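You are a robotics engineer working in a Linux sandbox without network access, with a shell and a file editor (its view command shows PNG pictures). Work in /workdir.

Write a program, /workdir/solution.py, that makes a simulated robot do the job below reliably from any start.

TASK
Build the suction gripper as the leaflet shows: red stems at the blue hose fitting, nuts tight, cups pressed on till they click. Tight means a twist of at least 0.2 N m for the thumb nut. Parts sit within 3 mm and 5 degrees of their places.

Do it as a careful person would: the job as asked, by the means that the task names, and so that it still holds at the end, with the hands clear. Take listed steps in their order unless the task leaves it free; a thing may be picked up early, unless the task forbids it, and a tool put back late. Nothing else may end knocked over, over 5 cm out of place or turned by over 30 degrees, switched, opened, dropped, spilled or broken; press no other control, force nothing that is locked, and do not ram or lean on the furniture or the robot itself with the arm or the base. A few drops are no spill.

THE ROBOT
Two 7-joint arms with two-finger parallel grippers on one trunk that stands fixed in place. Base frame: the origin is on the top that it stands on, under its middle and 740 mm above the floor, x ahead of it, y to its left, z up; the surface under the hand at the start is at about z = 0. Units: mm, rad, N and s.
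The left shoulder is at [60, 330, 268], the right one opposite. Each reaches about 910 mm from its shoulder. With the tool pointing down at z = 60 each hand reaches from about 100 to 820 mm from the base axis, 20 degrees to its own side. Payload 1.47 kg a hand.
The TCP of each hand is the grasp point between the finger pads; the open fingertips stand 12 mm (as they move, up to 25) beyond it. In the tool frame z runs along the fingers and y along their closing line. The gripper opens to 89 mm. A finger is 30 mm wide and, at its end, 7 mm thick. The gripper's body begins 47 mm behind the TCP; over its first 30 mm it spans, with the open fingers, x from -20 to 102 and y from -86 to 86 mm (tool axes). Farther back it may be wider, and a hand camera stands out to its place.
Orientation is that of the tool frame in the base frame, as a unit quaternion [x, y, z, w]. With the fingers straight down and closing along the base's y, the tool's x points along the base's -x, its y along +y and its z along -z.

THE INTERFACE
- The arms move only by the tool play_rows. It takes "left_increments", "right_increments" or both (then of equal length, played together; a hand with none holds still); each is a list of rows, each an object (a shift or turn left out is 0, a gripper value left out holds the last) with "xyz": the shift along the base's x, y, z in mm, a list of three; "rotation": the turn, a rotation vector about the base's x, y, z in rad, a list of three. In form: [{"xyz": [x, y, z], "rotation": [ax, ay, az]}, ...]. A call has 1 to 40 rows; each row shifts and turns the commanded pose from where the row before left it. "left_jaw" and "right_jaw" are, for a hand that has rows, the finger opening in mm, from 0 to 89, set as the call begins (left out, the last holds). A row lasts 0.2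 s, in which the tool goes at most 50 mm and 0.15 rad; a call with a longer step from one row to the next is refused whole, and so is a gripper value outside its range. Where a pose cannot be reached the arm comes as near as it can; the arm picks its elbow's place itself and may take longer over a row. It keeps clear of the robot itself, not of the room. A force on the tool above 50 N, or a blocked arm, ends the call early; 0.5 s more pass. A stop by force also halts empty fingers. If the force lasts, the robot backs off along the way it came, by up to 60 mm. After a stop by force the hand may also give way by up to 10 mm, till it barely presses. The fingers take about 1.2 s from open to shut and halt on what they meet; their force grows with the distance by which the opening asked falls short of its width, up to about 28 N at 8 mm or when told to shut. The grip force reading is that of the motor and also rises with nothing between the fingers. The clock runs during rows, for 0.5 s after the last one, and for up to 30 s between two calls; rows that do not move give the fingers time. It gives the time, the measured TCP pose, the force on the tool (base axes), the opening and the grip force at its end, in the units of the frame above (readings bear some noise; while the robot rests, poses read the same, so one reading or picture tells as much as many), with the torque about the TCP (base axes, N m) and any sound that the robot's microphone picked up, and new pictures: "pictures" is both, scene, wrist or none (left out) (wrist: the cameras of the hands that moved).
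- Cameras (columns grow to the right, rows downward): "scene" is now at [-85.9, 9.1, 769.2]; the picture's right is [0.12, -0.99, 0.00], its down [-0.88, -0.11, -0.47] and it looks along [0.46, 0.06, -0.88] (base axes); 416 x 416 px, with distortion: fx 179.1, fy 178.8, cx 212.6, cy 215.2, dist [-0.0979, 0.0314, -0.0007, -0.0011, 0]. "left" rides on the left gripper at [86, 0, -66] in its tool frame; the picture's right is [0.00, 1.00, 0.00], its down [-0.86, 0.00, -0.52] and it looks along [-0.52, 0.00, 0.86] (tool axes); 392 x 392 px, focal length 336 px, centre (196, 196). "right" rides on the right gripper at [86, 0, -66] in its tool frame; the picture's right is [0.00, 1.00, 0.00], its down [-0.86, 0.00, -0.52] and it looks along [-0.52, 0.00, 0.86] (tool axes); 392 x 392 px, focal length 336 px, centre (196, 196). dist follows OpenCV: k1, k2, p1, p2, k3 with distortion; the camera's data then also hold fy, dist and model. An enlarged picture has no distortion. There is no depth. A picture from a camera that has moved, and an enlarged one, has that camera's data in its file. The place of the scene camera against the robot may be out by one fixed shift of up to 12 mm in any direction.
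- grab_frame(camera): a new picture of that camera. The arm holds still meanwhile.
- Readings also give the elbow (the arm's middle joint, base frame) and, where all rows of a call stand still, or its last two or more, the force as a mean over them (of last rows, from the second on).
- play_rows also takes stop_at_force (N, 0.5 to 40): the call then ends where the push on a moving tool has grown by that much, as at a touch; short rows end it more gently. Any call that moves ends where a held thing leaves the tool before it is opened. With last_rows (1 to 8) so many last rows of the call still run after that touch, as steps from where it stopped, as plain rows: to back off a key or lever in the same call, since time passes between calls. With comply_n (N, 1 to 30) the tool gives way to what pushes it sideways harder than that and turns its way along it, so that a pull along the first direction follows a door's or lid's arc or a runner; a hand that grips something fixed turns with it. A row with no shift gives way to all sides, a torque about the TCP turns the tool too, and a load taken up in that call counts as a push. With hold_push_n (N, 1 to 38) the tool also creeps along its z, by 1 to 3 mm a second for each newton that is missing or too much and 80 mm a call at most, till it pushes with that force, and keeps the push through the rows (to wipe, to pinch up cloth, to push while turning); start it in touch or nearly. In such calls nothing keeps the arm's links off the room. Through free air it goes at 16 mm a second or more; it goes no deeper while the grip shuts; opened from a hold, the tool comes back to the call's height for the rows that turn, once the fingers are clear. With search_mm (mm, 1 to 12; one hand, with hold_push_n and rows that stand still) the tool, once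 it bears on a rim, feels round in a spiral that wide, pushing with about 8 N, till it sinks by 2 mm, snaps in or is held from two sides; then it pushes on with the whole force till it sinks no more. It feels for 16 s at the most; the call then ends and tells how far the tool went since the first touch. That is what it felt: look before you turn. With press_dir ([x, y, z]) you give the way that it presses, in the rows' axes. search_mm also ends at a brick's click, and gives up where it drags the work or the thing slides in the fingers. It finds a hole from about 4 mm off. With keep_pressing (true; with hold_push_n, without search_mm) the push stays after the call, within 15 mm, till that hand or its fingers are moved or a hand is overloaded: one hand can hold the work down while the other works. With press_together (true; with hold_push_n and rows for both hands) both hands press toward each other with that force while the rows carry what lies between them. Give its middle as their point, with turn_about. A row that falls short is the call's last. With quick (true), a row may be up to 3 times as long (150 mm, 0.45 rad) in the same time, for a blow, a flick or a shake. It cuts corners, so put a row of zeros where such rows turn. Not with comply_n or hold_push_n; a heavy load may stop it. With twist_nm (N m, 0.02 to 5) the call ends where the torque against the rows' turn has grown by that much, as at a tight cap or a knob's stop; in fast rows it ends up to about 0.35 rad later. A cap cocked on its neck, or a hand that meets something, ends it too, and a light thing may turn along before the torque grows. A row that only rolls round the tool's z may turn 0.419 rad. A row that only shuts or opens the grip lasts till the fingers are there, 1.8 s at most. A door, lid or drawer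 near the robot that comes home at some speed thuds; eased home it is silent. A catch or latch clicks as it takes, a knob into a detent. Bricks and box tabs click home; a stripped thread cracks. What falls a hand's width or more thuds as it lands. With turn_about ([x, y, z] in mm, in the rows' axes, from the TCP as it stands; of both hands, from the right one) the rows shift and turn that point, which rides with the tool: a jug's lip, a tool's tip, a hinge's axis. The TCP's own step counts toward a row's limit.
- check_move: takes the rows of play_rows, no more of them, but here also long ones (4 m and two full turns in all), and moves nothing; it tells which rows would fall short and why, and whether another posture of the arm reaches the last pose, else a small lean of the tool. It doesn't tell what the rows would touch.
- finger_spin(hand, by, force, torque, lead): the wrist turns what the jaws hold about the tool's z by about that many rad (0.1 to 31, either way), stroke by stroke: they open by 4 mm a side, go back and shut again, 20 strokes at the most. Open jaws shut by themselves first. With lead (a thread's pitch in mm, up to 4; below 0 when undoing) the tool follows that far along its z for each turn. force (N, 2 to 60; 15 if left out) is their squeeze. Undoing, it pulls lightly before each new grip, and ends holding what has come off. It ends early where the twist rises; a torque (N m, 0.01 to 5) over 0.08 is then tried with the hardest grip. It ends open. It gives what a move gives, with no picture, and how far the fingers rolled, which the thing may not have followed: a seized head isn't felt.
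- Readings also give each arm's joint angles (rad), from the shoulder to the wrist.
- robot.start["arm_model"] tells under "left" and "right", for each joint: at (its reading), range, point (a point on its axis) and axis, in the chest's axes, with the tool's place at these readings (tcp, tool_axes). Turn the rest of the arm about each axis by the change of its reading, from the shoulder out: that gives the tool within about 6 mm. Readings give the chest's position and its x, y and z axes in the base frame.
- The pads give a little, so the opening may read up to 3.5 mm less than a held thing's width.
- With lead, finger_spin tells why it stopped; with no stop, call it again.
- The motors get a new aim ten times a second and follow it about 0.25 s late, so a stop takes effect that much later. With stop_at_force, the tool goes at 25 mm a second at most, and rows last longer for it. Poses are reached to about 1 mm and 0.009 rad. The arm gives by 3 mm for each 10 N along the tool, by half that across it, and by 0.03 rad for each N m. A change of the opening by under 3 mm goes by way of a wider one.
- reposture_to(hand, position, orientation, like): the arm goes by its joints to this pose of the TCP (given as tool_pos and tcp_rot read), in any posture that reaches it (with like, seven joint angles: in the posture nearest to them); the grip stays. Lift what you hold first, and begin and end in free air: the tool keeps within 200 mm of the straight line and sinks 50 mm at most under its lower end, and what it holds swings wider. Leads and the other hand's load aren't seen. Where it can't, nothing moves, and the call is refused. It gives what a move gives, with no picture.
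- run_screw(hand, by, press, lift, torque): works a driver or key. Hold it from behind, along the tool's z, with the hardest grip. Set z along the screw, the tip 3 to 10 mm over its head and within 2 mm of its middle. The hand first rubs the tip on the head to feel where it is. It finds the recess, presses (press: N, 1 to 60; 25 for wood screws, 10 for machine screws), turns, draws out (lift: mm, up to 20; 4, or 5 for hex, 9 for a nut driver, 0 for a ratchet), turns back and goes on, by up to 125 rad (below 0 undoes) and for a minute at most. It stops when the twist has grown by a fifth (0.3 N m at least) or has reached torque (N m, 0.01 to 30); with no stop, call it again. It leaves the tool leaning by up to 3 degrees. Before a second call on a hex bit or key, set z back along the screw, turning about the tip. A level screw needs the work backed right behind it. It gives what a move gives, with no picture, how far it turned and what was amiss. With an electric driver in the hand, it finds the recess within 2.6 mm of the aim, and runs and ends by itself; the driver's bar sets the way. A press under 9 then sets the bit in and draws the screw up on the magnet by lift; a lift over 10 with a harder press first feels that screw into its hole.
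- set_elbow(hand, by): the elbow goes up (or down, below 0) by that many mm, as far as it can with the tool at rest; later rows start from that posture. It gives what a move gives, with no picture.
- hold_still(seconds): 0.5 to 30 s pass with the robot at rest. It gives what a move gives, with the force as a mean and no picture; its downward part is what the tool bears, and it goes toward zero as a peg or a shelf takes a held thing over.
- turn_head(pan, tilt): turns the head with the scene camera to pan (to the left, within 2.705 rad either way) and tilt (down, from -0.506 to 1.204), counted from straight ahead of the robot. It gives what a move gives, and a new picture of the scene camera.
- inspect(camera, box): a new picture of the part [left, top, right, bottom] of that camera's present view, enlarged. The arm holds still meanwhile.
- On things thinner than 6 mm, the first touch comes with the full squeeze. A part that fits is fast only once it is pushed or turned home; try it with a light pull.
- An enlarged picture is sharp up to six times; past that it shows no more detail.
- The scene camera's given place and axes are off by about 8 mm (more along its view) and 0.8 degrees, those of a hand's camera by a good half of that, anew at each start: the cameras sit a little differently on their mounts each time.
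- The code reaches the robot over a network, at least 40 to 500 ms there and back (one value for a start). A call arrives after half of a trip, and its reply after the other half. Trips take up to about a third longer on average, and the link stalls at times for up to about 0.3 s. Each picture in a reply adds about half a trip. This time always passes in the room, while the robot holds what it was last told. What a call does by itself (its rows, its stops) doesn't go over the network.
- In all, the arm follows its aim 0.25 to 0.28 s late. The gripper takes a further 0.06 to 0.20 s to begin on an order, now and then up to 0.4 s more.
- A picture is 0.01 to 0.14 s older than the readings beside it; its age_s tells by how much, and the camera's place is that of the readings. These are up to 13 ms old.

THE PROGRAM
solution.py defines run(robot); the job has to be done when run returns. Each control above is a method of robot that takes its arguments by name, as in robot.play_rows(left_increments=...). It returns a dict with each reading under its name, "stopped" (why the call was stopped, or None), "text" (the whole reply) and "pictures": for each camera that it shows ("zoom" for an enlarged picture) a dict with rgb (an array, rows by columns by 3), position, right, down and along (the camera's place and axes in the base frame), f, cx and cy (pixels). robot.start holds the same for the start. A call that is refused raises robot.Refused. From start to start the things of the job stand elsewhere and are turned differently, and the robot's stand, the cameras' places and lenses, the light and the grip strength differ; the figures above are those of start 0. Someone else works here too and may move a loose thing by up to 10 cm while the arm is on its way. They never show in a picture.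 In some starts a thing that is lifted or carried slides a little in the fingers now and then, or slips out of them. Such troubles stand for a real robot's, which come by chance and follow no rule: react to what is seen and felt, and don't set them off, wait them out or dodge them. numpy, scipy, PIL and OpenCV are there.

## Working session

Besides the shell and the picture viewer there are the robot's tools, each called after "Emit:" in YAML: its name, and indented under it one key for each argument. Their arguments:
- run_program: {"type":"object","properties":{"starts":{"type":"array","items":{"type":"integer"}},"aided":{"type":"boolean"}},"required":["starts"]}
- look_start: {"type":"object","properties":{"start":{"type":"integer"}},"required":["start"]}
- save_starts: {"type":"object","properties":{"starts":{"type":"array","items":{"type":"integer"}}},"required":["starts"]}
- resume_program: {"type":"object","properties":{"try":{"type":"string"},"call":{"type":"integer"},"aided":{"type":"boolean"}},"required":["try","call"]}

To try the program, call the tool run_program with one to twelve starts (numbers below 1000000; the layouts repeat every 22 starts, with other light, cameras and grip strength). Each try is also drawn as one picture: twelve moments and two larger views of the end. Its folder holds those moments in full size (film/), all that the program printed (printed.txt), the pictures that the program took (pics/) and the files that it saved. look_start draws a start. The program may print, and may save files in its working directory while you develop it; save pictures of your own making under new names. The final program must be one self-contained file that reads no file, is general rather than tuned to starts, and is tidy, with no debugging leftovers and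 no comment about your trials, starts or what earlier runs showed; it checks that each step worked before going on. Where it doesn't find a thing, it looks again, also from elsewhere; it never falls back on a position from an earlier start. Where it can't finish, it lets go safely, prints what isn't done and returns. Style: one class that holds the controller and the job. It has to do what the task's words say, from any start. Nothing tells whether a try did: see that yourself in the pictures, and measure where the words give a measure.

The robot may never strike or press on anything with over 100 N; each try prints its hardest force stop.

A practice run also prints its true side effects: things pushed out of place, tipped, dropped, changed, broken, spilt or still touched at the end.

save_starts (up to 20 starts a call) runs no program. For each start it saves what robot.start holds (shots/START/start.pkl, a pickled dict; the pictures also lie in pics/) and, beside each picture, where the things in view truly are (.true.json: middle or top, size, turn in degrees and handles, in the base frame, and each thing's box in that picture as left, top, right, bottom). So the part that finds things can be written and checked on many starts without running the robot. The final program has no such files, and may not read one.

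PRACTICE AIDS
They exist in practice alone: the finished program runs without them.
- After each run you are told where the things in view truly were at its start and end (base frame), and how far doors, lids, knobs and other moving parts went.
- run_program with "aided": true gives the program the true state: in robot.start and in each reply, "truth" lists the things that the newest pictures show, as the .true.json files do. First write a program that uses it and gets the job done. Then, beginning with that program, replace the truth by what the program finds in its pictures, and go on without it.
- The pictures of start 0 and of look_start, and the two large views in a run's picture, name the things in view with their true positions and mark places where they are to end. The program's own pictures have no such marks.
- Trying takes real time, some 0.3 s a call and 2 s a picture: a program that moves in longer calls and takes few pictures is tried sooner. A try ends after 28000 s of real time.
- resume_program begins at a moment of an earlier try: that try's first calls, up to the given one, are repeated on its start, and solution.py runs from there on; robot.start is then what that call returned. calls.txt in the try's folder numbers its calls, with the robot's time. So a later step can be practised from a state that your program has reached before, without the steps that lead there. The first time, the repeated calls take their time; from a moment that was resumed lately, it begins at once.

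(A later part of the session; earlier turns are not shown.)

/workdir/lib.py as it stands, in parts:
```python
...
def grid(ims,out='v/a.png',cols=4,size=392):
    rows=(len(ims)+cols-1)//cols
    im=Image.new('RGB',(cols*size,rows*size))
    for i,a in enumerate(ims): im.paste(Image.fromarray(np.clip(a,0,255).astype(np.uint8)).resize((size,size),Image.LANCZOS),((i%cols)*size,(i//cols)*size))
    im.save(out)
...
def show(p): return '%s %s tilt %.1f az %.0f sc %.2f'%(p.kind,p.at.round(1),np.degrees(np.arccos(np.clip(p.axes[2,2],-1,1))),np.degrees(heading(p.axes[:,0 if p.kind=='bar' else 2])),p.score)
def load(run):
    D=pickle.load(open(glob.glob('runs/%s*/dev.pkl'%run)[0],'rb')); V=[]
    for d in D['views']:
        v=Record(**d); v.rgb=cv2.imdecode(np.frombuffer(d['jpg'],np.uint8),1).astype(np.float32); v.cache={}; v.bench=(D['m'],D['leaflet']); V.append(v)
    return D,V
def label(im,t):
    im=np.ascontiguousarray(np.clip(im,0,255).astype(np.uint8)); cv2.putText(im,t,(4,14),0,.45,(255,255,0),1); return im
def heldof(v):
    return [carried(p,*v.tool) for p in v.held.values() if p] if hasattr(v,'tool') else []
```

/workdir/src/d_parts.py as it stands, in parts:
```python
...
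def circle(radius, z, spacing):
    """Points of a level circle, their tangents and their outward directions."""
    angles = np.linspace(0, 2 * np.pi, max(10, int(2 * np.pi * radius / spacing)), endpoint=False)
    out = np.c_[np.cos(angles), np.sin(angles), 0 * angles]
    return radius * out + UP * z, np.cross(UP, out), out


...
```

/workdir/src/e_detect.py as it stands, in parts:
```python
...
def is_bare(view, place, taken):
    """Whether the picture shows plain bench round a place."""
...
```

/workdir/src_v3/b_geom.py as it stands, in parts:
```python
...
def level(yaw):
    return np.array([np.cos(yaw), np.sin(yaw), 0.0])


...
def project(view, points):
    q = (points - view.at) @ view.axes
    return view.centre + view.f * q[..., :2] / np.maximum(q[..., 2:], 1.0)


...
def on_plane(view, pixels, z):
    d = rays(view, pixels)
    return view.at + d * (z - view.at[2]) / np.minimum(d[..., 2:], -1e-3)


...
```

View /workdir/runs/022_start3/film.png

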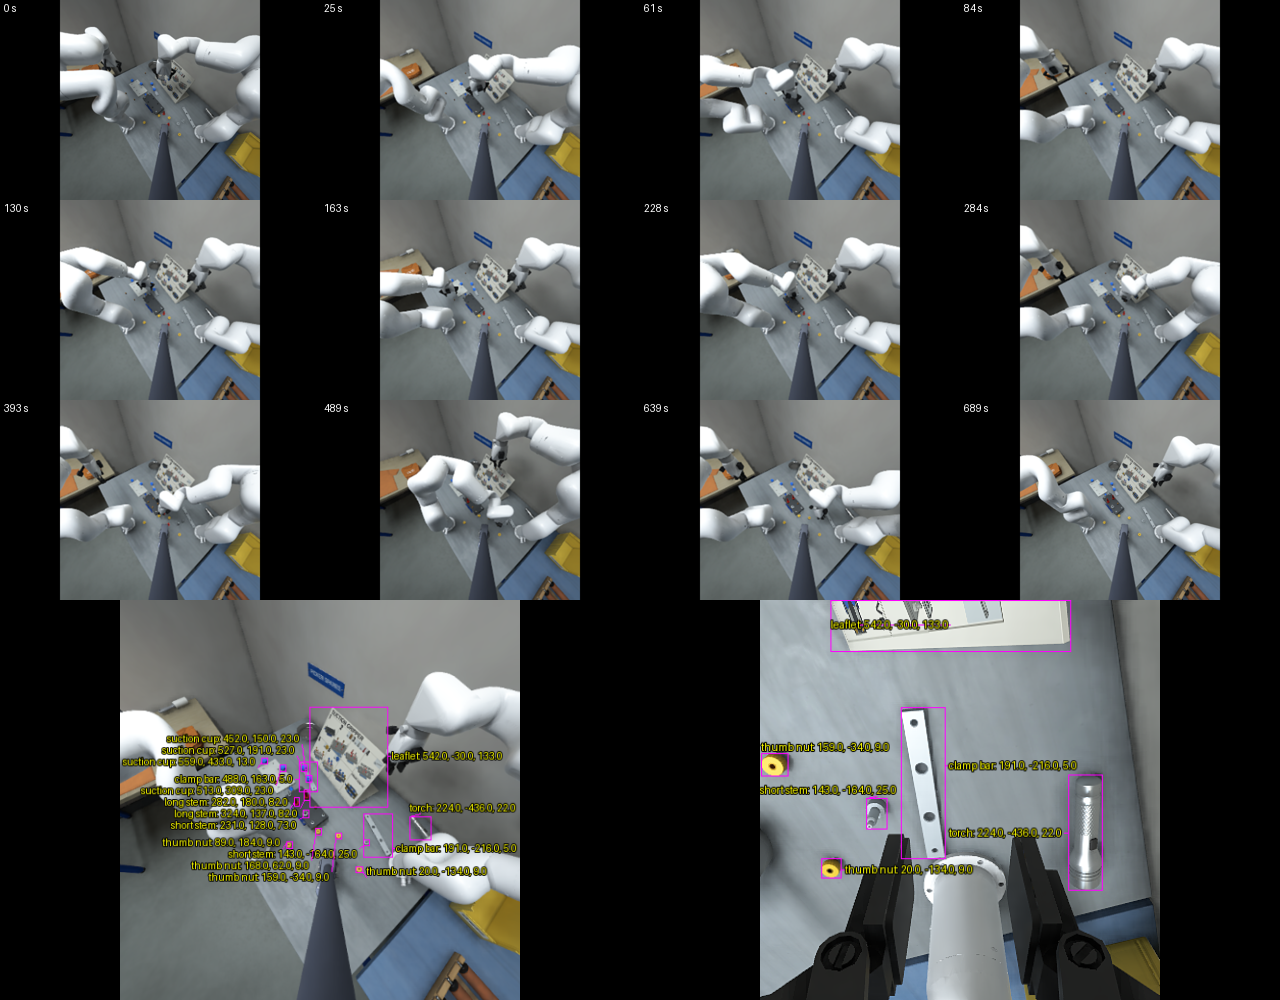

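```bash
cd /workdir && cat > /tmp/q.py <<'E'
exec(open('lib.py').read())
D,V=load('022_start3'); st=pickle.loads(D['states'][('end',max(k[1] for k in D['states']))])
cl=np.array(st['cluttered']); print(cl.round(), st['board'] and show(st['board']))
ims=[]
for v in V:
    if v.why=='set_down' and v.n>376:
        c=on_plane(v,v.centre,0); im=np.ascontiguousarray(v.rgb.astype(np.uint8))
        ring=np.array([c+44*level(a) for a in np.linspace(0,6.28,40)])
        for u,w in project(v,ring): cv2.circle(im,(int(u),int(w)),1,(0,255,0),-1)
        ims.append(label(im,'%d %s %s'%(v.n,c[:2].round(),is_bare(v,c,heldof(v)))))
grid(ims[:15],cols=5,size=320)
E
python /tmp/q.py; grep -n "set_down" runs/022_start3/log.txt | head -20 | cut -c1-120
```

```text
[[ 405.   90.]
 [ 235.  -79.]
 [ 277.  -37.]
 [ 320.    6.]
 [ 192. -122.]
 [ 383.   27.]
 [ 150. -164.]
 [ 129. -100.]
 [ 319. -249.]
 [ 277. -291.]
 [ 213. -312.]
 [ 596.  196.]
 [ 193.  218.]
 [ 235.  303.]
 [ 574.  260.]] board [471.8 342.2   5. ] tilt 0.1 az -136 sc 0.71
26:  98  140.5   set_down left
28: 112  156.6   set_down -> filter [361.7  48.3   9.4] T0 s0.00 pitch -0.25
123: 376  542.2   set_down right
125: 398  570.0   set_down -> grey stem [ 142.5 -163.4   24.4] T0 s0.00 pitch -0.45
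129: 413  591.3   set_down right
131: 433  615.8   set_down -> grey stem [ 142.3 -164.1   24.5] T0 s0.00 pitch -0.45
135: 449  637.7   set_down right
137: 460  660.1  set_down right
146: 470  682.7  set_down -> grey stem [ 142.9 -165.    24.6] T0 s0.00 pitch -0.45
```

View /workdir/v/a.png

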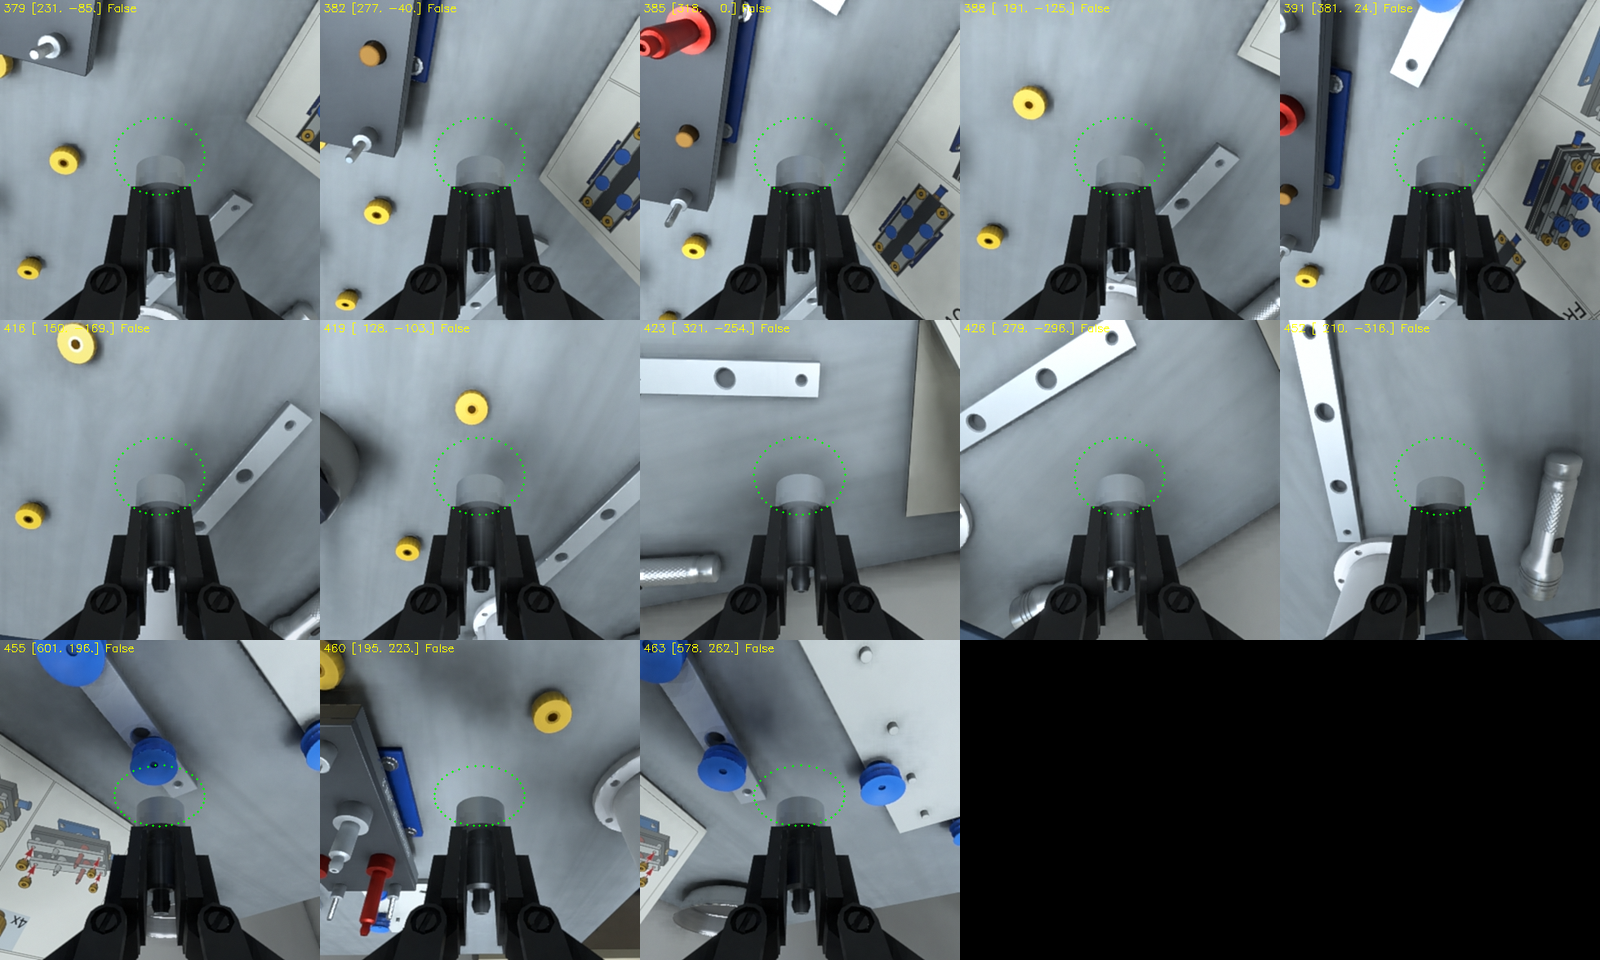

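```bash
cd /workdir && sed -n '/install 0 /,/install 1 /p' runs/022_start16/log.txt | cut -c1-220; sed -n '/install 8 /,/install 9 /p' runs/022_start16/log.txt | cut -c1-220 | tail -16;  sed -n '/install 9 /,/install 10 /p' runs/022_start12/log.txt | cut -c1-220 | tail -18; for s in 3 5 12 16; do grep -B5 -A1 search_mm runs/022_start$s/log.txt | grep -E "check_held|bring|search_mm|put_in" | cut -c1-170; done
```

```text
  79   83.5  install 0 filter [221.8 176.   50. ] T0 s0.00 real 124
  88  116.2   examine -> True left filter [ 67.3 197.1   9. ] T0 s0.73 true-err [-0.7  1.1  0. ] T0
  93  126.2   take -> False direct False left pose [ 69.44 188.91  30.97   1.83  -0.45] jaw 27 cost 4.6 w 26.9
 106  151.1   examine -> True right filter [ 68.9 128.6   9. ] T0 s0.86 true-err [-0.1 -0.4  0. ] T0
 115  163.5    check_held -> at [ 0.5  -0.04 25.9 ] axis [-0.  0. -1.] true-err [-0.4  0.3 -0.1] T0
 115  163.5   take -> True direct True right pose [ 68.92 128.61  34.22   3.14   0.  ] jaw 27 cost 3.4 w 12.1
 115  163.5    travel failed right [221.37 176.08  96.9    2.88  -0.  ] strain 0.56
 115  163.5    travel failed right [221.45 176.26  96.9    2.36  -0.  ] strain 0.56
 115  163.5    travel failed right [221.39 175.88  96.9    3.41  -0.  ] strain 0.56
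 115  163.5    travel failed right [221.61 176.38  96.9    1.84  -0.  ] strain 0.56
 115  163.5    travel failed right [221.51 175.72  96.9    3.93  -0.  ] strain 0.56
 116  163.5    check_held -> at [ 0.45 -0.08 25.91] axis [-0.  0. -1.] true-err [-0.4  0.4 -0.1] T0
 116  163.5   bring -> False [-153.16  -47.65   -3.11]
 117  163.5   check_held -> at [ 0.41 -0.1  25.94] axis [-0.  0. -1.] true-err [-0.5  0.4 -0.1] T0
 117  163.5   set_down right
 123  173.3    check_held -> at [ 0.38 -0.1  25.98] axis [-0.  0. -1.] true-err [-0.4  0.6 -0.3] T1
 125  178.3      > play_rows {'stop_at_force': 2} | stopped in row 8 (right hand): force | F [-0.3, -0.7, -0.4] M [-0.02, -0.03, -0.02] w 12.1 z 34.7
 128  182.3   set_down -> filter [281.4 -41.3   8.7] T0 s0.00 pitch 0.00
 128  182.3  install -> False
 128  182.3  review 
 128  182.3  install 0 filter [221.8 176.   50. ] T0 s0.00 real 223
 139  202.6   examine -> True left filter [373.7 215.3   9. ] T0 s0.86 true-err [-0.3  0.3  0. ] T0
 148  216.5    check_held -> at [ 0.16 -0.07 25.06] axis [ 0.   -0.01 -1.  ] true-err [-0.4  0.1 -0.6] T1
 148  216.5   take -> True direct True left pose [373.7  215.34  34.22   2.09   0.  ] jaw 27 cost 0.7 w 12.0
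 152  222.0    check_held -> at [ 0.12 -0.14 25.04] axis [ 0.   -0.01 -1.  ] true-err [-0.4 -0.1 -0.3] T0
 155  226.5   bring -> True [ 1.02 -0.01  7.26]
 156  228.9      > play_rows {'stop_at_force': 4} | stopped in row 7 (left hand): force | F [-1.0, -0.1, -0.4] M [-0.03, 0.02, 0.01] w 12.0 z 75.0
 157  230.6      > play_rows {'hold_push_n': 6} |  | F [-1.9, -0.1, 5.0] M [0.02, 0.01, 0.01] w 12.0 z 74.9
 157  230.6   put_in -> True [ 0.66  0.36 -0.14]
 161  234.9   confirm -> 0 True true-err [-0.2  0.   0. ] T0
 161  234.9  install -> True
 161  234.9  install 1 filter [281.8 176.3  50. ] T0 s0.00 real 286
 450  680.1   take -> True direct True right pose [ 461.59 -172.22   26.47    3.71    0.  ] jaw 41 cost 0.9 w 26.2
 453  687.4    check_held -> at [-2.75 -0.01 24.75] axis [ 0.02 -0.   -1.  ] true-err [ 0.4 -2.5 -3.3] T2
 456  692.2   bring -> True [ 0.17 -0.63 54.78]
 457  698.0      > play_rows {'stop_at_force': 4} | stopped in row 25 (right hand): force | F [-0.2, -0.2, -1.2] M [0.0, -0.02, 0.0] w 26.2 z 112.3
 458  699.7      > play_rows {'stop_at_force': 6} | stopped in row 4 (right hand): force | F [0.6, -2.7, 0.0] M [-0.24, 0.01, 0.05] w 26.2 z 109.8
 459  701.2      > play_rows {'stop_at_force': 6} | stopped in row 4 (right hand): force | F [0.0, -2.4, 1.1] M [-0.26, 0.0, -0.03] w 26.2 z 109.9
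 459  701.2   put_in -> False [-0.12 -1.35 18.12]
 463  706.8    check_held -> at [-2.74  0.03 24.57] axis [ 0.03 -0.   -1.  ] true-err [-0.3 -2.7 -2.3] T2
 466  711.3   bring -> True [ 0.17 -0.2  54.86]
 467  717.4      > play_rows {'stop_at_force': 4} | stopped in row 26 (right hand): force | F [-0.2, -1.0, -0.1] M [-0.19, 0.01, -0.03] w 26.2 z 111.4
 468  720.3      > play_rows {'stop_at_force': 6} | stopped in row 11 (right hand): force | F [-0.2, -3.4, -1.5] M [-0.08, 0.02, -0.05] w 26.2 z 96.0
 470  723.7      > play_rows {'hold_push_n': 6} |  | F [-1.7, -6.8, 5.7] M [-0.31, 0.05, -0.08] w 26.2 z 89.8
 470  723.7   put_in -> True [ 0.16 -1.41 -1.83]
 474  728.2   confirm -> 8 True true-err [-0.1 -1.   0. ] T0
 474  728.2  install -> True
 474  728.2  install 9 bar [281.9 140.3  67. ] T0 s0.00 real 887
 482  703.5   take -> True direct True right pose [ 362.26 -386.84   26.47    3.15    0.  ] jaw 41 cost 0.9 w 26.0
 488  712.1    check_held -> at [-1.89  0.07 24.53] axis [ 0.03 -0.   -1.  ] true-err [ 0.1 -2.4 -1.9] T1
 491  716.3   bring -> True [ 0.26 -0.34 54.32]
 492  719.3      > play_rows {'stop_at_force': 4} | stopped in row 12 (right hand): force | F [-0.5, -0.8, 0.1] M [0.05, -0.02, 0.04] w 26.0 z 133.3
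 493  720.9      > play_rows {'stop_at_force': 6} | stopped in row 5 (right hand): force | F [0.1, -0.3, -0.9] M [0.02, 0.0, -0.02] w 26.0 z 132.4
 493  720.9   put_in -> False [-0.07  0.64 40.82]
 497  724.5    check_held -> at [-1.71  0.08 24.68] axis [ 0.02 -0.   -1.  ] true-err [ 0.8 -2.2 -1.2] T1
 500  728.5   bring -> True [-0.09 -0.37 54.99]
 501  734.5      > play_rows {'stop_at_force': 4} | stopped in row 27 (right hand): force | F [-0.4, -0.1, -0.9] M [-0.02, -0.02, -0.01] w 26.0 z 109.8
 502  735.6      > play_rows {'stop_at_force': 6} | stopped in row 2 (right hand): force | F [0.0, -0.2, -2.1] M [-0.02, -0.05, 0.02] w 26.0 z 109.9
 503  739.1      > play_rows {'hold_push_n': 8, 'search_mm': 3} | the right tool went since the first touch: [0.0, -0.9, -17.7] stopped in row 4 (right hand): it sank and bears again, or is held from two sides | F [-2.0,
 503  739.1   put_in -> True [ 0.58 -2.27 -1.59]
 507  743.3   confirm -> 9 True true-err [-1.   0.9  0. ] T0
 507  743.3  install -> True
 507  743.3  review 
 516  754.4   confirm -> 8 True true-err [-0.   0.9  0. ] T0
 517  754.4   confirm -> 9 True true-err [-1.   0.9  0. ] T0
 517  754.4  install 10 nut [272.  183.9  81. ] T0 s0.00 real 953
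 161  222.7    check_held -> at [-0.93 -0.1  24.57] axis [ 0. -0. -1.] true-err [0.3 0.1 0.7] T1
 164  227.0   bring -> True [-0.83 -1.78  7.93]
 167  232.8      > play_rows {'hold_push_n': 8, 'search_mm': 3} | the left tool went since the first touch: [-0.4, 1.0, -6.2] stopped in row 4 (left hand): it sank and be
 167  232.8   put_in -> True [-0.83  0.1  -0.97]
 207  287.6    check_held -> at [-0.24  0.1  25.29] axis [ 0. -0. -1.] true-err [-0.4 -0.2 -0.2] T0
 210  291.6   bring -> True [1.11 0.48 8.41]
 213  297.6      > play_rows {'hold_push_n': 8, 'search_mm': 3} | the right tool went since the first touch: [-0.8, -1.6, -6.1] stopped in row 4 (right hand): it sank and
 213  297.6   put_in -> True [ 0.11 -0.37 -0.29]
 157  266.5    check_held -> at [-0.33  0.16 26.06] axis [-0.   -0.01 -1.  ] true-err [-0.6  0.4 -0.6] T0
 160  272.4   bring -> True [0.53 0.28 8.04]
 163  282.8      > play_rows {'hold_push_n': 8, 'search_mm': 3} | the left tool went since the first touch: [-0.8, -0.9, -5.2] stopped in row 4 (left hand): it sank and b
 163  282.8   put_in -> True [-0.54 -0.8  -0.55]
 218  373.2    check_held -> at [-0.02  0.12 25.81] axis [-0.  0. -1.] true-err [0.7 0.1 0.6] T0
 221  378.7   bring -> True [0.56 0.91 8.59]
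 224  386.0      > play_rows {'hold_push_n': 8, 'search_mm': 3} | the right tool went since the first touch: [-0.4, -0.7, -4.9] stopped in row 4 (right hand): it sank and
 224  386.0   put_in -> True [-0.55 -0.07  0.09]
 866 1741.9    check_held -> at [-0.87  0.13 23.42] axis [ 0.  0. -1.] true-err [ 0.2  0.3 -0. ] T0
 869 1747.6   bring -> True [ 1.03 -0.61 13.98]
 872 1762.8      > play_rows {'hold_push_n': 8, 'search_mm': 3} | the left tool went since the first touch: [-0.1, 0.3, -0.5] stopped in row 4 (left hand): it sank and be
 872 1762.8   put_in -> True [-0.23  0.16  5.77]
 493  720.9   put_in -> False [-0.07  0.64 40.82]
 497  724.5    check_held -> at [-1.71  0.08 24.68] axis [ 0.02 -0.   -1.  ] true-err [ 0.8 -2.2 -1.2] T1
 500  728.5   bring -> True [-0.09 -0.37 54.99]
 503  739.1      > play_rows {'hold_push_n': 8, 'search_mm': 3} | the right tool went since the first touch: [0.0, -0.9, -17.7] stopped in row 4 (right hand): it sank and
 503  739.1   put_in -> True [ 0.58 -2.27 -1.59]
 635 1038.3    check_held -> at [-1.79 -0.09 21.21] axis [-0. -0. -1.] true-err [-0.7  0.4 -0.5] T1
 638 1043.1   bring -> True [ 0.28 -0.45 13.59]
 641 1051.1      > play_rows {'hold_push_n': 8, 'search_mm': 3} | the left tool went since the first touch: [-0.8, 0.5, -4.8] stopped in row 4 (left hand): it sank and be
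 641 1051.1   put_in -> True [-0.23  0.13  5.5 ]
 781 1353.3    check_held -> at [ 0.43 -0.08 23.17] axis [-0.  0. -1.] true-err [-0.5 -0.2 -0.9] T0
 784 1357.9   bring -> True [ 0.22 -0.34 12.73]
 787 1368.3      > play_rows {'hold_push_n': 8, 'search_mm': 3} | the right tool went since the first touch: [-0.4, -0.6, -0.2] stopped in row 4 (right hand): it sank and
 787 1368.3   put_in -> True [-0.81 -0.87  5.75]
```

```bash
cd /workdir && wc -l src/*.py && cat src/a_head.py src/b_geom.py
```

```text
    76 src/a_head.py
    88 src/b_geom.py
    67 src/c_manifold.py
    61 src/c_manifold0.py
   343 src/d_parts.py
   125 src/e_detect.py
   250 src/f_room.py
   331 src/g_core.py
   172 src/h_track.py
   203 src/i_handle.py
   208 src/j_job.py
     4 src/z_run.py
  1928 total
"""Builds the suction gripper of the leaflet: filters, stems, clamp bars, thumb nuts, cups.

Lengths are in mm, angles in rad, forces in N; places are in the robot's base frame.
"""
import heapq
from collections import Counter
from contextlib import suppress
from functools import lru_cache
from itertools import islice, product
from types import SimpleNamespace as Record

import cv2
import numpy as np
from scipy import ndimage
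from scipy.optimize import least_squares
from scipy.spatial import cKDTree
from scipy.spatial.distance import cdist
from scipy.spatial.transform import Rotation

UP = np.array([0.0, 0.0, 1.0])

# ---------------------------------------------------------------------------- the robot
SHOULDER = {"left": np.array([60.0, 330.0, 268.0]), "right": np.array([60.0, -330.0, 268.0])}
OTHER = {"left": "right", "right": "left"}
UPPER_ARM, FOREARM = 297.7, 351.2
TIME_ALLOWED = 6000.0
TOOL_DOWN = np.diag([-1.0, 1.0, -1.0])
CAMERA_AT = np.array([86.0, 0.0, -66.0])
CAMERA_AXES = np.array([[0.0, 1.0, 0.0], [-0.8559, 0.0, -0.5172], [-0.5172, 0.0, 0.8559]]).T
CAMERA_F, CAMERA_PX = 336.4, 392

# ---------------------------------------------------------------------------- the kit
# The manifold's x runs towards the hose fitting. Heights on the manifold count from the top of its plate.
PLATE_Z, PLATE_HALF = 48.0, (110.0, 50.0)
PORT_X, STUD_X, ROW_Y, PORT_RIM, PORT_DEPTH = 36.0, 94.0, 30.0, 7.35, 7.0
SPACER, STUD, BARB = 14.0, 36.0, 9.0
THREAD, LEAD, TIGHT, FREE_FALL = 6.0, 1.0, 0.2, 2.0
STEP_ENDS = (3, 7, 9, 13, 17)
CORNERS = ((1, 1), (1, -1), (-1, 1), (-1, -1))
LEAFLET_HALF, LEAFLET_DEPTH, LEAFLET_Z = 210.0, 96.5, 265.0
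SLAB_Z, CHAMFER = 10.0, 1.5


def turned_kind(count, hue, tilts, grip, profile):
    """hue: see colour_of, None for grey. tilts: how it can rest on the bench, in degrees from upright.

    grip: the heights between which the pads hold it. profile: (height, radius) from the foot up.
    """
    radius = max(r for z, r in profile if z >= grip[0])
    return Record(count=count, hue=hue, tilts=np.radians(tilts), grip=grip, width=2 * radius, profile=profile, half=None)


def slab_kind(count, half, holes):
    """A flat grey piece with holes (x, radius) along its middle."""
    return Record(count=count, hue=None, tilts=np.zeros(1), grip=(1.5, SLAB_Z), width=2 * half[1],
                  profile=((0, half[1]), (SLAB_Z, half[1])), half=half, holes=holes)


def stem_profile(height):
    return ((0, 12), (14, 12), (14.01, 6.5), (height - 10.5, 6.5), (height - 9, 5), (height - 8.99, 3.6),
            (height - 5, 3.6), (height - 4.8, 4), (height - 3.5, 4), (height, 2.8))


KINDS = {
    "filter": turned_kind(4, 1.0, (0, 90), (9, 18), ((0, 5), (1, 5.95), (17, 5.95), (18, 5))),
    "red stem": turned_kind(2, 0.5, (0, 98), (18, 44), stem_profile(67)),
    "grey stem": turned_kind(2, None, (0, 104), (18, 38), stem_profile(49)),
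    "bar": slab_kind(2, (108.0, 13.0), ((PORT_X, 7.0), (-PORT_X, 7.0), (STUD_X, 3.5), (-STUD_X, 3.5))),
    "nut": turned_kind(4, 1.22, (0, 90, 180), (6, 18),
                       ((0, 7.5), (6, 7.5), (6.01, 12.4), (7, 12.9), (17, 12.9), (18, 12.3))),
    "cup": turned_kind(4, -1.97, (0, 59.2, 86.7, 180), (11, 26),
                       ((0, 9), (8.5, 9), (8.51, 11), (11.7, 16), (12.3, 16), (15.1, 11.5), (18, 16), (18.6, 16),
                        (21.8, 11.5), (25.4, 16.8), (26, 16.8))),
    "board": slab_kind(0, (110.0, 60.0), ()),
}
KIT = [kind for kind in KINDS if KINDS[kind].count]


# ---------------------------------------------------------------------------- geometry
def unit(v):
    return v / np.maximum(np.linalg.norm(v, axis=-1, keepdims=True), 1e-12)


def wrap(angle):
    return (angle + np.pi) % (2 * np.pi) - np.pi


def turn(rotation_vector):
    return Rotation.from_rotvec(rotation_vector).as_matrix()


def rotvec(matrix):
    return Rotation.from_matrix(matrix).as_rotvec()


def heading(v):
    return np.arctan2(v[1], v[0])


def level(yaw):
    return np.array([np.cos(yaw), np.sin(yaw), 0.0])


def tool_axes(yaw, pitch=0.0):
    """Fingers down, the camera looking along `yaw`; `pitch` swings the fingertips towards the camera's side."""
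    return turn(UP * yaw) @ turn([0.0, pitch, 0.0]) @ TOOL_DOWN


def on_floor_plan(pose, x, y, z):
    """Points given in the frame of a flat thing at pose (x, y, yaw)."""
    c, s = np.cos(pose[2]), np.sin(pose[2])
    return np.stack(np.broadcast_arrays(pose[0] + c * x - s * y, pose[1] + s * x + c * y, z), -1).astype(float)


def project(view, points):
    q = (points - view.at) @ view.axes
    return view.centre + view.f * q[..., :2] / np.maximum(q[..., 2:], 1.0)


def rays(view, pixels):
    q = (np.asarray(pixels, float) - view.centre) / view.f
    return unit(q @ view.axes[:, :2].T + view.axes[:, 2])


def on_plane(view, pixels, z):
    d = rays(view, pixels)
    return view.at + d * (z - view.at[2]) / np.minimum(d[..., 2:], -1e-3)


def in_picture(view, pixels, margin=1.0):
    return np.all((pixels >= margin) & (pixels <= np.array(view.rgb.shape[1::-1]) - 1 - margin), -1)


def sample(image, pixels):
    """Bilinear samples of an image at an array (rows, columns, 2) of pixel places."""
    return cv2.remap(image, pixels.astype(np.float32), None, cv2.INTER_LINEAR, borderMode=cv2.BORDER_REPLICATE)


def make_view(picture, at=None, axes=None):
    """A picture without distortion, with its camera's place and axes."""
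    rgb = picture["rgb"].astype(np.float32)
    f, centre = float(picture["f"]), np.array([picture["cx"], picture["cy"]]) - 0.5
    if picture.get("dist") is not None:
        lens = np.array([[f, 0, centre[0]], [0, picture.get("fy", f), centre[1]], [0, 0, 1]])
        ideal = np.array([[f, 0, centre[0]], [0, f, centre[1]], [0, 0, 1]])
        rgb = cv2.undistort(rgb, lens, np.array(picture["dist"], float), None, ideal)
    if at is None:
        at = np.array(picture["position"], float)
        axes = Rotation.from_matrix(np.array([picture[k] for k in ("right", "down", "along")]).T).as_matrix()
    return Record(rgb=rgb, at=at, axes=axes, f=f, centre=centre, cache={})


def log_grey(view):
    if "grey" not in view.cache:
        view.cache["grey"] = np.log(view.rgb.mean(2) + 8.0)
    return view.cache["grey"]


def top_view(view, image, pose, half_x, half_y, z, step):
    """The image resampled on the level plane at z round pose (x, y, yaw); returns it with each sample's place."""
    x, y = np.meshgrid(np.arange(-half_x, half_x + 1e-6, step), np.arange(-half_y, half_y + 1e-6, step))
    places = on_floor_plan(pose, x, y, z)
    pixels = project(view, places)
    return sample(image, pixels), places, in_picture(view, pixels)
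```

```bash
cd /workdir && cat src/g_core.py
```

```text
class Builder:
    def __init__(self, robot):
        self.robot = robot
        self.readings = dict(robot.start)
        self.aim = {hand: self.measured(hand) for hand in SHOULDER}
        self.mount = {hand: (CAMERA_AT, CAMERA_AXES) for hand in SHOULDER}
        self.pairs = {hand: [] for hand in SHOULDER}
        self.held = {hand: None for hand in SHOULDER}
        self.scene_shift = np.zeros(3)
        self.manifold = self.leaflet = self.fixed = self.board = None
        self.taken_from = {hand: None for hand in SHOULDER}
        self.loose, self.fitted, self.cluttered, self.failed_grips = [], {}, [], []
        self.seats, self.sounds, self.balks = [], "", Counter()
        self.strays, self.knocks, self.slack_nuts = [], 0, 0
        self.deadline = self.readings["t"] + TIME_ALLOWED

    # ------------------------------------------------------------------------ readings and rows
    def call(self, control, **arguments):
        if self.readings["t"] > self.deadline:
            self.deadline = self.readings["t"] + 200
            raise RuntimeError("the job takes too long")
        reply = getattr(self.robot, control)(**arguments)
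        self.readings.update(reply)
        self.sounds += str(reply.get("heard", ""))
        return reply

    def measured(self, hand):
        return (np.array(self.readings[hand + "_tool_pos"], float),
                Rotation.from_quat(self.readings[hand + "_tcp_rot"]).as_matrix())

    def width(self, hand):
        return self.readings[hand + "_grip_width"]

    def pose(self, hand):
        """The aim as a tool pose, its yaw counted on from the last joint's reading."""
        at, axes = self.aim[hand]
        yaw = heading(axes[:, 1]) - np.pi / 2
        pose = np.r_[at, yaw, np.arctan2(-axes[:, 2] @ level(yaw), -axes[2, 2])]
        joint = self.readings[hand + "_joint angles"][6] * (1 if hand == "left" else -1)
        nominal = heading(at - SHOULDER[hand]) - np.pi + joint
        pose[3] = nominal + wrap(yaw - nominal)
        return pose

    def play(self, hand, steps, jaw=None, **options):
        """Plays (shift, turn) steps as the rows of one call. Returns why it stopped early, or None.

        Raises InterruptedError if the held part has slipped out of the fingers.
        """
        at, axes = self.aim[hand]
        rows, owed_shift, owed_spin = [], np.zeros(3), np.zeros(3)
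        for shift, spin in steps:
            owed_shift, owed_spin = owed_shift + shift, owed_spin + spin
            shift, spin = np.round(owed_shift, 1), np.round(owed_spin, 3)
            at, axes, owed_shift, owed_spin = at + shift, turn(spin) @ axes, owed_shift - shift, owed_spin - spin
            rows.append({"xyz": shift.tolist(), "rotation": spin.tolist()})
        if jaw is not None:
            options[hand + "_jaw"] = float(np.clip(jaw, 0, 89))
        stopped = self.call("play_rows", **{hand + "_increments": rows}, **options)["stopped"]
        now, now_axes = self.measured(hand)
        pushing = "hold_push_n" in options
        if not (stopped or pushing) and (np.linalg.norm(now - at) > 12 or np.linalg.norm(rotvec(now_axes @ axes.T)) > 0.08):
            stopped = "fell short"
        self.aim[hand] = (now, now_axes) if stopped or pushing else (at, axes)
        held = self.held[hand]
        if held is not None and self.width(hand) < KINDS[held.kind].width - 5:
            self.held[hand] = None
            self.strays.append(carried(held, now, now_axes))
            raise InterruptedError(f"a {held.kind} slipped out")
        return stopped

    def steps_to(self, hand, poses):
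        frames = [self.aim[hand]] + [(pose[:3], axes_of(pose)) for pose in poses]
        return [(b[0] - a[0], rotvec(b[1] @ a[1].T)) for a, b in zip(frames, frames[1:])]

    def follow(self, hand, poses, jaw=None, **options):
        for first in range(0, len(poses), 40):
            stopped = self.play(hand, self.steps_to(hand, poses[first:first + 40]), jaw, **options)
            if stopped:
                return stopped
        return None

    def shift(self, hand, by, step, jaw=None, spin=np.zeros(3), **options):
        """Moves straight on from the present aim, `step` mm a row."""
        count = int(np.clip(np.ceil(max(np.linalg.norm(by) / step, np.linalg.norm(spin) / 0.1)), 1, 40))
        return self.play(hand, [(np.asarray(by) / count, spin / count)] * count, jaw, **options)

    def close_in(self, hand, goal, point, way, distances, **options):
        """Brings a point of the tool frame to its place at `goal` from the side `way`, righting the error as it comes."""
        axes = axes_of(goal)
        for distance in distances:
            at, now = self.measured(hand)
            spin = 0.7 * rotvec(axes @ now.T)
            by = goal[:3] + distance * way + axes @ point - (at + turn(spin) @ now @ point)
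            stopped = self.shift(hand, by, max(np.linalg.norm(by) / 3, 1.5), spin=spin, **options)
            if stopped:
                return stopped
        return None

    def set_jaw(self, hand, jaw):
        self.shift(hand, np.zeros(3), 1, jaw)

    def glide(self, hand, goal, step=30.0, jaw=None, **options):
        start = self.pose(hand)
        goal = np.r_[goal[:3], start[3] + wrap(goal[3] - start[3]), goal[4]]
        return self.follow(hand, eased(start, goal, step), jaw, **options)

    def roll(self, hand, by, jaw, step=0.41, **options):
        """Sets the fingers, and then rolls the hand about its own axis; `by` counts anticlockwise from above."""
        count, axis = int(abs(by) / step) + 2, -self.aim[hand][1][:, 2]
        shares = np.r_[0, 0.5, np.ones(count - 2), 0.5] / (count - 1)
        return self.play(hand, [(np.zeros(3), share * by * axis) for share in shares], jaw, **options)

    def trust_readings(self, hand, share):
        """Draws the remembered aim towards the measured pose, so that the two don't drift apart."""
        (at, axes), (now, now_axes) = self.aim[hand], self.measured(hand)
        self.aim[hand] = (at + share * (now - at), turn(share * rotvec(now_axes @ axes.T)) @ axes)

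    # ------------------------------------------------------------------------ getting about
    def obstacles(self, but=()):
        parts = [*self.loose, *self.fitted.values(), *filter(None, [self.board])]
        return np.vstack([self.fixed] + [part_points(part) for part in parts if not any(part is other for other in but)])

    def arm(self, hand):
        return limbs(hand, self.pose(hand), np.array(self.readings[hand + "_elbow"]))

    def elbow_room(self, hand, poses):
        """What the arm has to spare in these poses, from the other arm and from the wall."""
        arms, wall = np.array([limbs(hand, pose) for pose in poses]), wall_behind(self.leaflet, self.manifold)
        before_wall = (np.r_[wall[:2], 0] - arms[:, :12]) @ level(wall[2])
        return min(cdist(arms.reshape(-1, 3), self.arm(OTHER[hand])).min() - 180, before_wall.min() - 80)

    def boxes(self, hand, jaw=None):
        width = self.width(hand)
        boxes = hand_boxes(*sorted((width, width if jaw is None else jaw)))
        if self.held[hand] is not None:
            points = part_points(self.held[hand])
            points[:, 1] = np.abs(points[:, 1])
            boxes = np.vstack([boxes, [[points.min(0) * [1, 0, 1], points.max(0)]]])
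        return boxes

    def route(self, hand, goal, jaw=None):
        """Rows up, across and down to the goal, as low as is safe, that keep the last joint within its range."""
        start, shoulder = self.pose(hand), SHOULDER[hand]
        bearing = [heading(pose[:3] - shoulder) for pose in (start, goal)]
        goal = goal.copy()
        goal[3] += 2 * np.pi * np.round((bearing[1] - np.pi + wrist_roll(hand, goal) - goal[3]) / (2 * np.pi))
        radius = [np.linalg.norm((pose[:3] - shoulder)[:2]) for pose in (start, goal)]
        boxes, points = self.boxes(hand, jaw), self.obstacles()
        spare = min(0.0, self.elbow_room(hand, [start]) - 15)
        if self.elbow_room(hand, [goal]) < spare:
            return None
        least = min(12.0, *[gaps(boxes, pose, points).min() - 1 for pose in (start, goal)])
        step = 45.0 if self.held[hand] is None else 32.0
        near = np.linalg.norm(goal[:2] - start[:2]) < 40
        floor = 0 if near else 85 - min(lowest(boxes, pose) - pose[2] for pose in (start, goal))
        best = None
        for height in (0, 150, 185, 225, 270, 330, 400):
            for bend in (0.0, 1.0):
                ends = [np.r_[p[:2], max(p[2], floor, height, min(start[2], goal[2])), p[3:]] for p in (start, goal)]
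                length = np.hypot(radius[1] - radius[0], max(radius) * (bearing[1] - bearing[0]))
                spin = np.linalg.norm(ends[1][3:] - ends[0][3:])
                span = 1.03 * max(np.hypot(length, ends[1][2] - ends[0][2]) / step, spin / 0.14)
                across = []
                for t, *_ in eased(np.zeros(5), np.eye(5)[0], 1 / max(span, 0.1)):
                    pose = ends[0] + t * (ends[1] - ends[0])
                    arc = shoulder + np.interp(t, (0, 1), radius) * level(np.interp(t, (0, 1), bearing))
                    pose[:2] += bend * (arc[:2] - pose[:2])
                    across.append(pose)
                path = [p for a, b in ((start, ends[0]), (ends[1], goal)) for p in
                        (across if a is ends[1] else []) + (eased(a, b, step) if abs(a[2] - b[2]) > 1 else [])]
                hardest = max(strain(hand, pose) for pose in path)
                if hardest > max(0.95, strain(hand, start), strain(hand, goal)) + 0.05 or self.elbow_room(hand, path) < spare:
                    continue
                room = min(gaps(boxes, pose, points).min() for pose in path)
                if room >= least:
                    return path
                if room > 2 and (best is None or room > best[0]):
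                    best = (room, path)

    def can_follow(self, hand, path):
        path = path[::-1][::1 + len(path) // 30][::-1]
        rows = [{"xyz": shift.tolist(), "rotation": spin.tolist()} for shift, spin in self.steps_to(hand, path)]
        return hand + " hand would fall short" not in self.robot.check_move(**{hand + "_increments": rows})

    def raise_elbow(self, hand):
        """Brings the elbow back over the line from shoulder to wrist, away from the walls and the mast."""
        out = unit((wrist_place(hand, self.pose(hand)) - SHOULDER[hand]) * [1, 1, 0])
        if abs(np.cross(out, self.readings[hand + "_elbow"] - SHOULDER[hand])[2]) > 45:
            self.call("set_elbow", hand=hand, by=300)

    def travel(self, hand, goal, jaw=None, onward=()):
        """Goes to the goal if it can, and if it could go on from there to the poses `onward`."""
        path = self.route(hand, goal, jaw)
        if not path or not self.can_follow(hand, [*path, *onward]):
            return False
        bearings = np.unwrap([heading(wrist_place(hand, pose) - SHOULDER[hand]) for pose in path])
        swept = np.cumsum(np.abs(np.diff(bearings, prepend=bearings[0])))
        legs = np.floor(swept / (swept[-1] + 1e-6) * np.ceil(swept[-1] / 0.9))
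        for leg in np.unique(legs):
            stopped = self.follow(hand, [pose for pose, k in zip(path, legs) if k == leg], jaw)
            if stopped and "force" in stopped:
                self.knocks += 1
                if self.knocks > 2:
                    raise RuntimeError("an arm keeps meeting something")
            self.raise_elbow(hand)
            if stopped:
                return False
        self.trust_readings(hand, 0.5)
        return True

    def reach(self, hand, goal, jaw=None, onward=()):
        self.make_room(OTHER[hand], goal)
        return self.travel(hand, goal, jaw, onward)

    def make_room(self, hand, goal=None):
        """Parks this hand away from the manifold, and from the other arm on its way to `goal`."""
        other, start = OTHER[hand], self.pose(hand)
        way = () if goal is None else np.linspace(self.pose(other), goal, 4)[1:]
        busy = np.vstack([on_floor_plan(self.manifold, 0, 0, np.array([150, 300, 450])), *(limbs(other, pose) for pose in way)])

        def crowding(pose):
            return np.linalg.norm(np.maximum(320 - cdist(limbs(hand, pose), busy).min(1), 0))

        now, roll = crowding(start), np.clip(wrist_roll(hand, start), -2.0, 2.0)
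        if now < 70:
            return
        spots = [np.r_[(SHOULDER[hand] + r * level(a))[:2], z, a - np.pi + roll, 0.0]
                 for r, z in ((300, 320), (400, 320), (500, 350)) for a in np.arange(-1.8, 1.81, 0.15)]
        spots = sorted((spot for spot in spots if crowding(spot) < now - 65 and self.elbow_room(hand, [spot]) > 0),
                       key=lambda spot: crowding(spot) + 0.15 * np.linalg.norm(spot[:3] - start[:3]))
        boxes, points = self.boxes(hand), self.obstacles()
        for spot in islice((spot for spot in spots if gaps(boxes, spot, points).min() > 35), 20):
            if self.travel(hand, spot):
                return

    def stand_clear(self):
        for hand in SHOULDER:
            self.make_room(hand)

    # ------------------------------------------------------------------------ cameras
    def stated_tool(self, picture):
        view = make_view(picture)
        axes = view.axes @ CAMERA_AXES.T
        return view.at - axes @ CAMERA_AT, axes

    def hand_view(self, hand, picture):
        """The picture with its camera's true place: the stated one, tied to the readings and the measured mount."""
        at, axes = self.stated_tool(picture)
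        pairs = self.pairs[hand]
        if pairs:
            tilt = turn(np.mean([rotvec(read[1] @ stated[1].T) for read, stated in pairs], 0))
            frames = np.vstack([np.c_[np.eye(3), read[1]] for read, _ in pairs])
            shifts = np.concatenate([read[0] - tilt @ stated[0] for read, stated in pairs])
            shift = np.linalg.solve(frames.T @ frames + np.diag([0, 0, 0, 0.1, 0.1, 0.1]), frames.T @ shifts)
            at, axes = tilt @ at + shift[:3] + axes @ shift[3:], tilt @ axes
        view = make_view(picture, at + axes @ self.mount[hand][0], axes @ self.mount[hand][1])
        view.tool, view.width, view.bench = (at, axes), self.width(hand), (self.manifold, self.leaflet)
        return view

    def picture(self, camera, eye=None, place=None, radius=None):
        """A new picture; with a place, enlarged to that radius round it as seen from `eye`."""
        if place is None:
            return self.call("grab_frame", camera=camera)["pictures"][camera]
        size = eye.rgb.shape[0]
        half = int(np.clip(eye.f * radius / np.linalg.norm(place - eye.at), size / 12, size / 2))
        u, v = np.clip(np.round(project(eye, place)), half, size - half).astype(int).tolist()
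        return self.call("inspect", camera=camera, box=[u - half, v - half, u + half, v + half])["pictures"]["zoom"]

    def eye(self, hand, tool=None):
        at, axes = tool or self.measured(hand)
        return Record(at=at + axes @ self.mount[hand][0], axes=axes @ self.mount[hand][1], f=CAMERA_F,
                      centre=np.full(2, CAMERA_PX / 2 - 0.5), rgb=np.empty((CAMERA_PX, CAMERA_PX, 0)))

    def look(self, hand, place=None, radius=None):
        return self.hand_view(hand, self.picture(hand, self.eye(hand), place, radius))

    def look_from_head(self, place=None, radius=None):
        view = make_view(self.picture("scene", self.head, place, radius))
        view.at = view.at + self.scene_shift
        return view

    # ------------------------------------------------------------------------ finding the work
    def find_bench(self):
        pan, tilt = self.readings["head pan, tilt"]
        picture = self.robot.start["pictures"]["scene"]
        for turned in (0.0, 0.3, -0.3, None):
            self.head = make_view(picture)
            self.manifold = find_manifold(self.head, np.array([330.0, 0.0]), 340)
            self.leaflet = None if self.manifold is None else find_leaflet(self.head, self.manifold)
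            if self.leaflet is not None:
                self.fixed = fixed_points(self.manifold, self.leaflet)
                return
            if turned is None:
                raise RuntimeError("the manifold and its leaflet were not found")
            for hand, side in (("left", 1), ("right", -1)):
                self.glide(hand, self.pose(hand) + [-20, side * 40, 30, 0, 0])
            picture = self.call("turn_head", pan=pan + turned, tilt=tilt)["pictures"]["scene"]

    def calibrate(self, hand):
        """Measures where the camera sits on the hand, and the manifold's pose, from views of the four ports."""
        manifold, shots = self.manifold, []
        way = -1 if wrist_roll(hand, self.pose(hand)) > 0 else 1
        plan = [(0, 0, 215, -2.0), (-60, 0, 165, -2.0), (60, 0, 165, -1.4), (0, 0, 100, -0.5), (-40, -40, 190, 0.6),
                (40, 0, 120, 1.6), (0, 0, 200, 1.0), (-50, 0, 140, 0.0), (50, 0, 140, -1.0)]
        for x, y, height, roll in plan:
            at = on_floor_plan(manifold, x, y, PLATE_Z + height)
            pose = np.r_[at, heading(at - SHOULDER[hand]) - np.pi + way * roll, 0.0]
            if strain(hand, pose) > 0.9 or not self.reach(hand, pose, 89):
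                continue
            self.call("hold_still", seconds=0.5)
            picture = self.picture(hand, self.eye(hand), np.r_[manifold[:2], PLATE_Z], 75 if shots else 110)
            self.pairs[hand].append((self.measured(hand), self.stated_tool(picture)))
            view = self.hand_view(hand, picture)
            seen = find_ports(view, manifold)
            rims = {} if seen is None else {k: rim_centre(view, p) for k, p in enumerate(port_places(seen))}
            rims = {k: unit((p - view.at) @ view.axes) for k, p in rims.items() if p is not None}
            if len(rims) >= 2:
                shots.append((picture, rims))
                manifold = seen
            if len(shots) >= 6:
                break
        if len(shots) < 4:
            raise RuntimeError(f"the {hand} camera could not be measured on the manifold")
        sightings = [(*self.hand_view(hand, picture).tool, k, ray) for picture, rims in shots for k, ray in rims.items()]
        self.mount[hand], manifold, error = solve_mount(sightings, manifold)
        if error > 0.6:
            raise RuntimeError(f"the views of the {hand} camera do not agree")
        self.manifold = manifold
```

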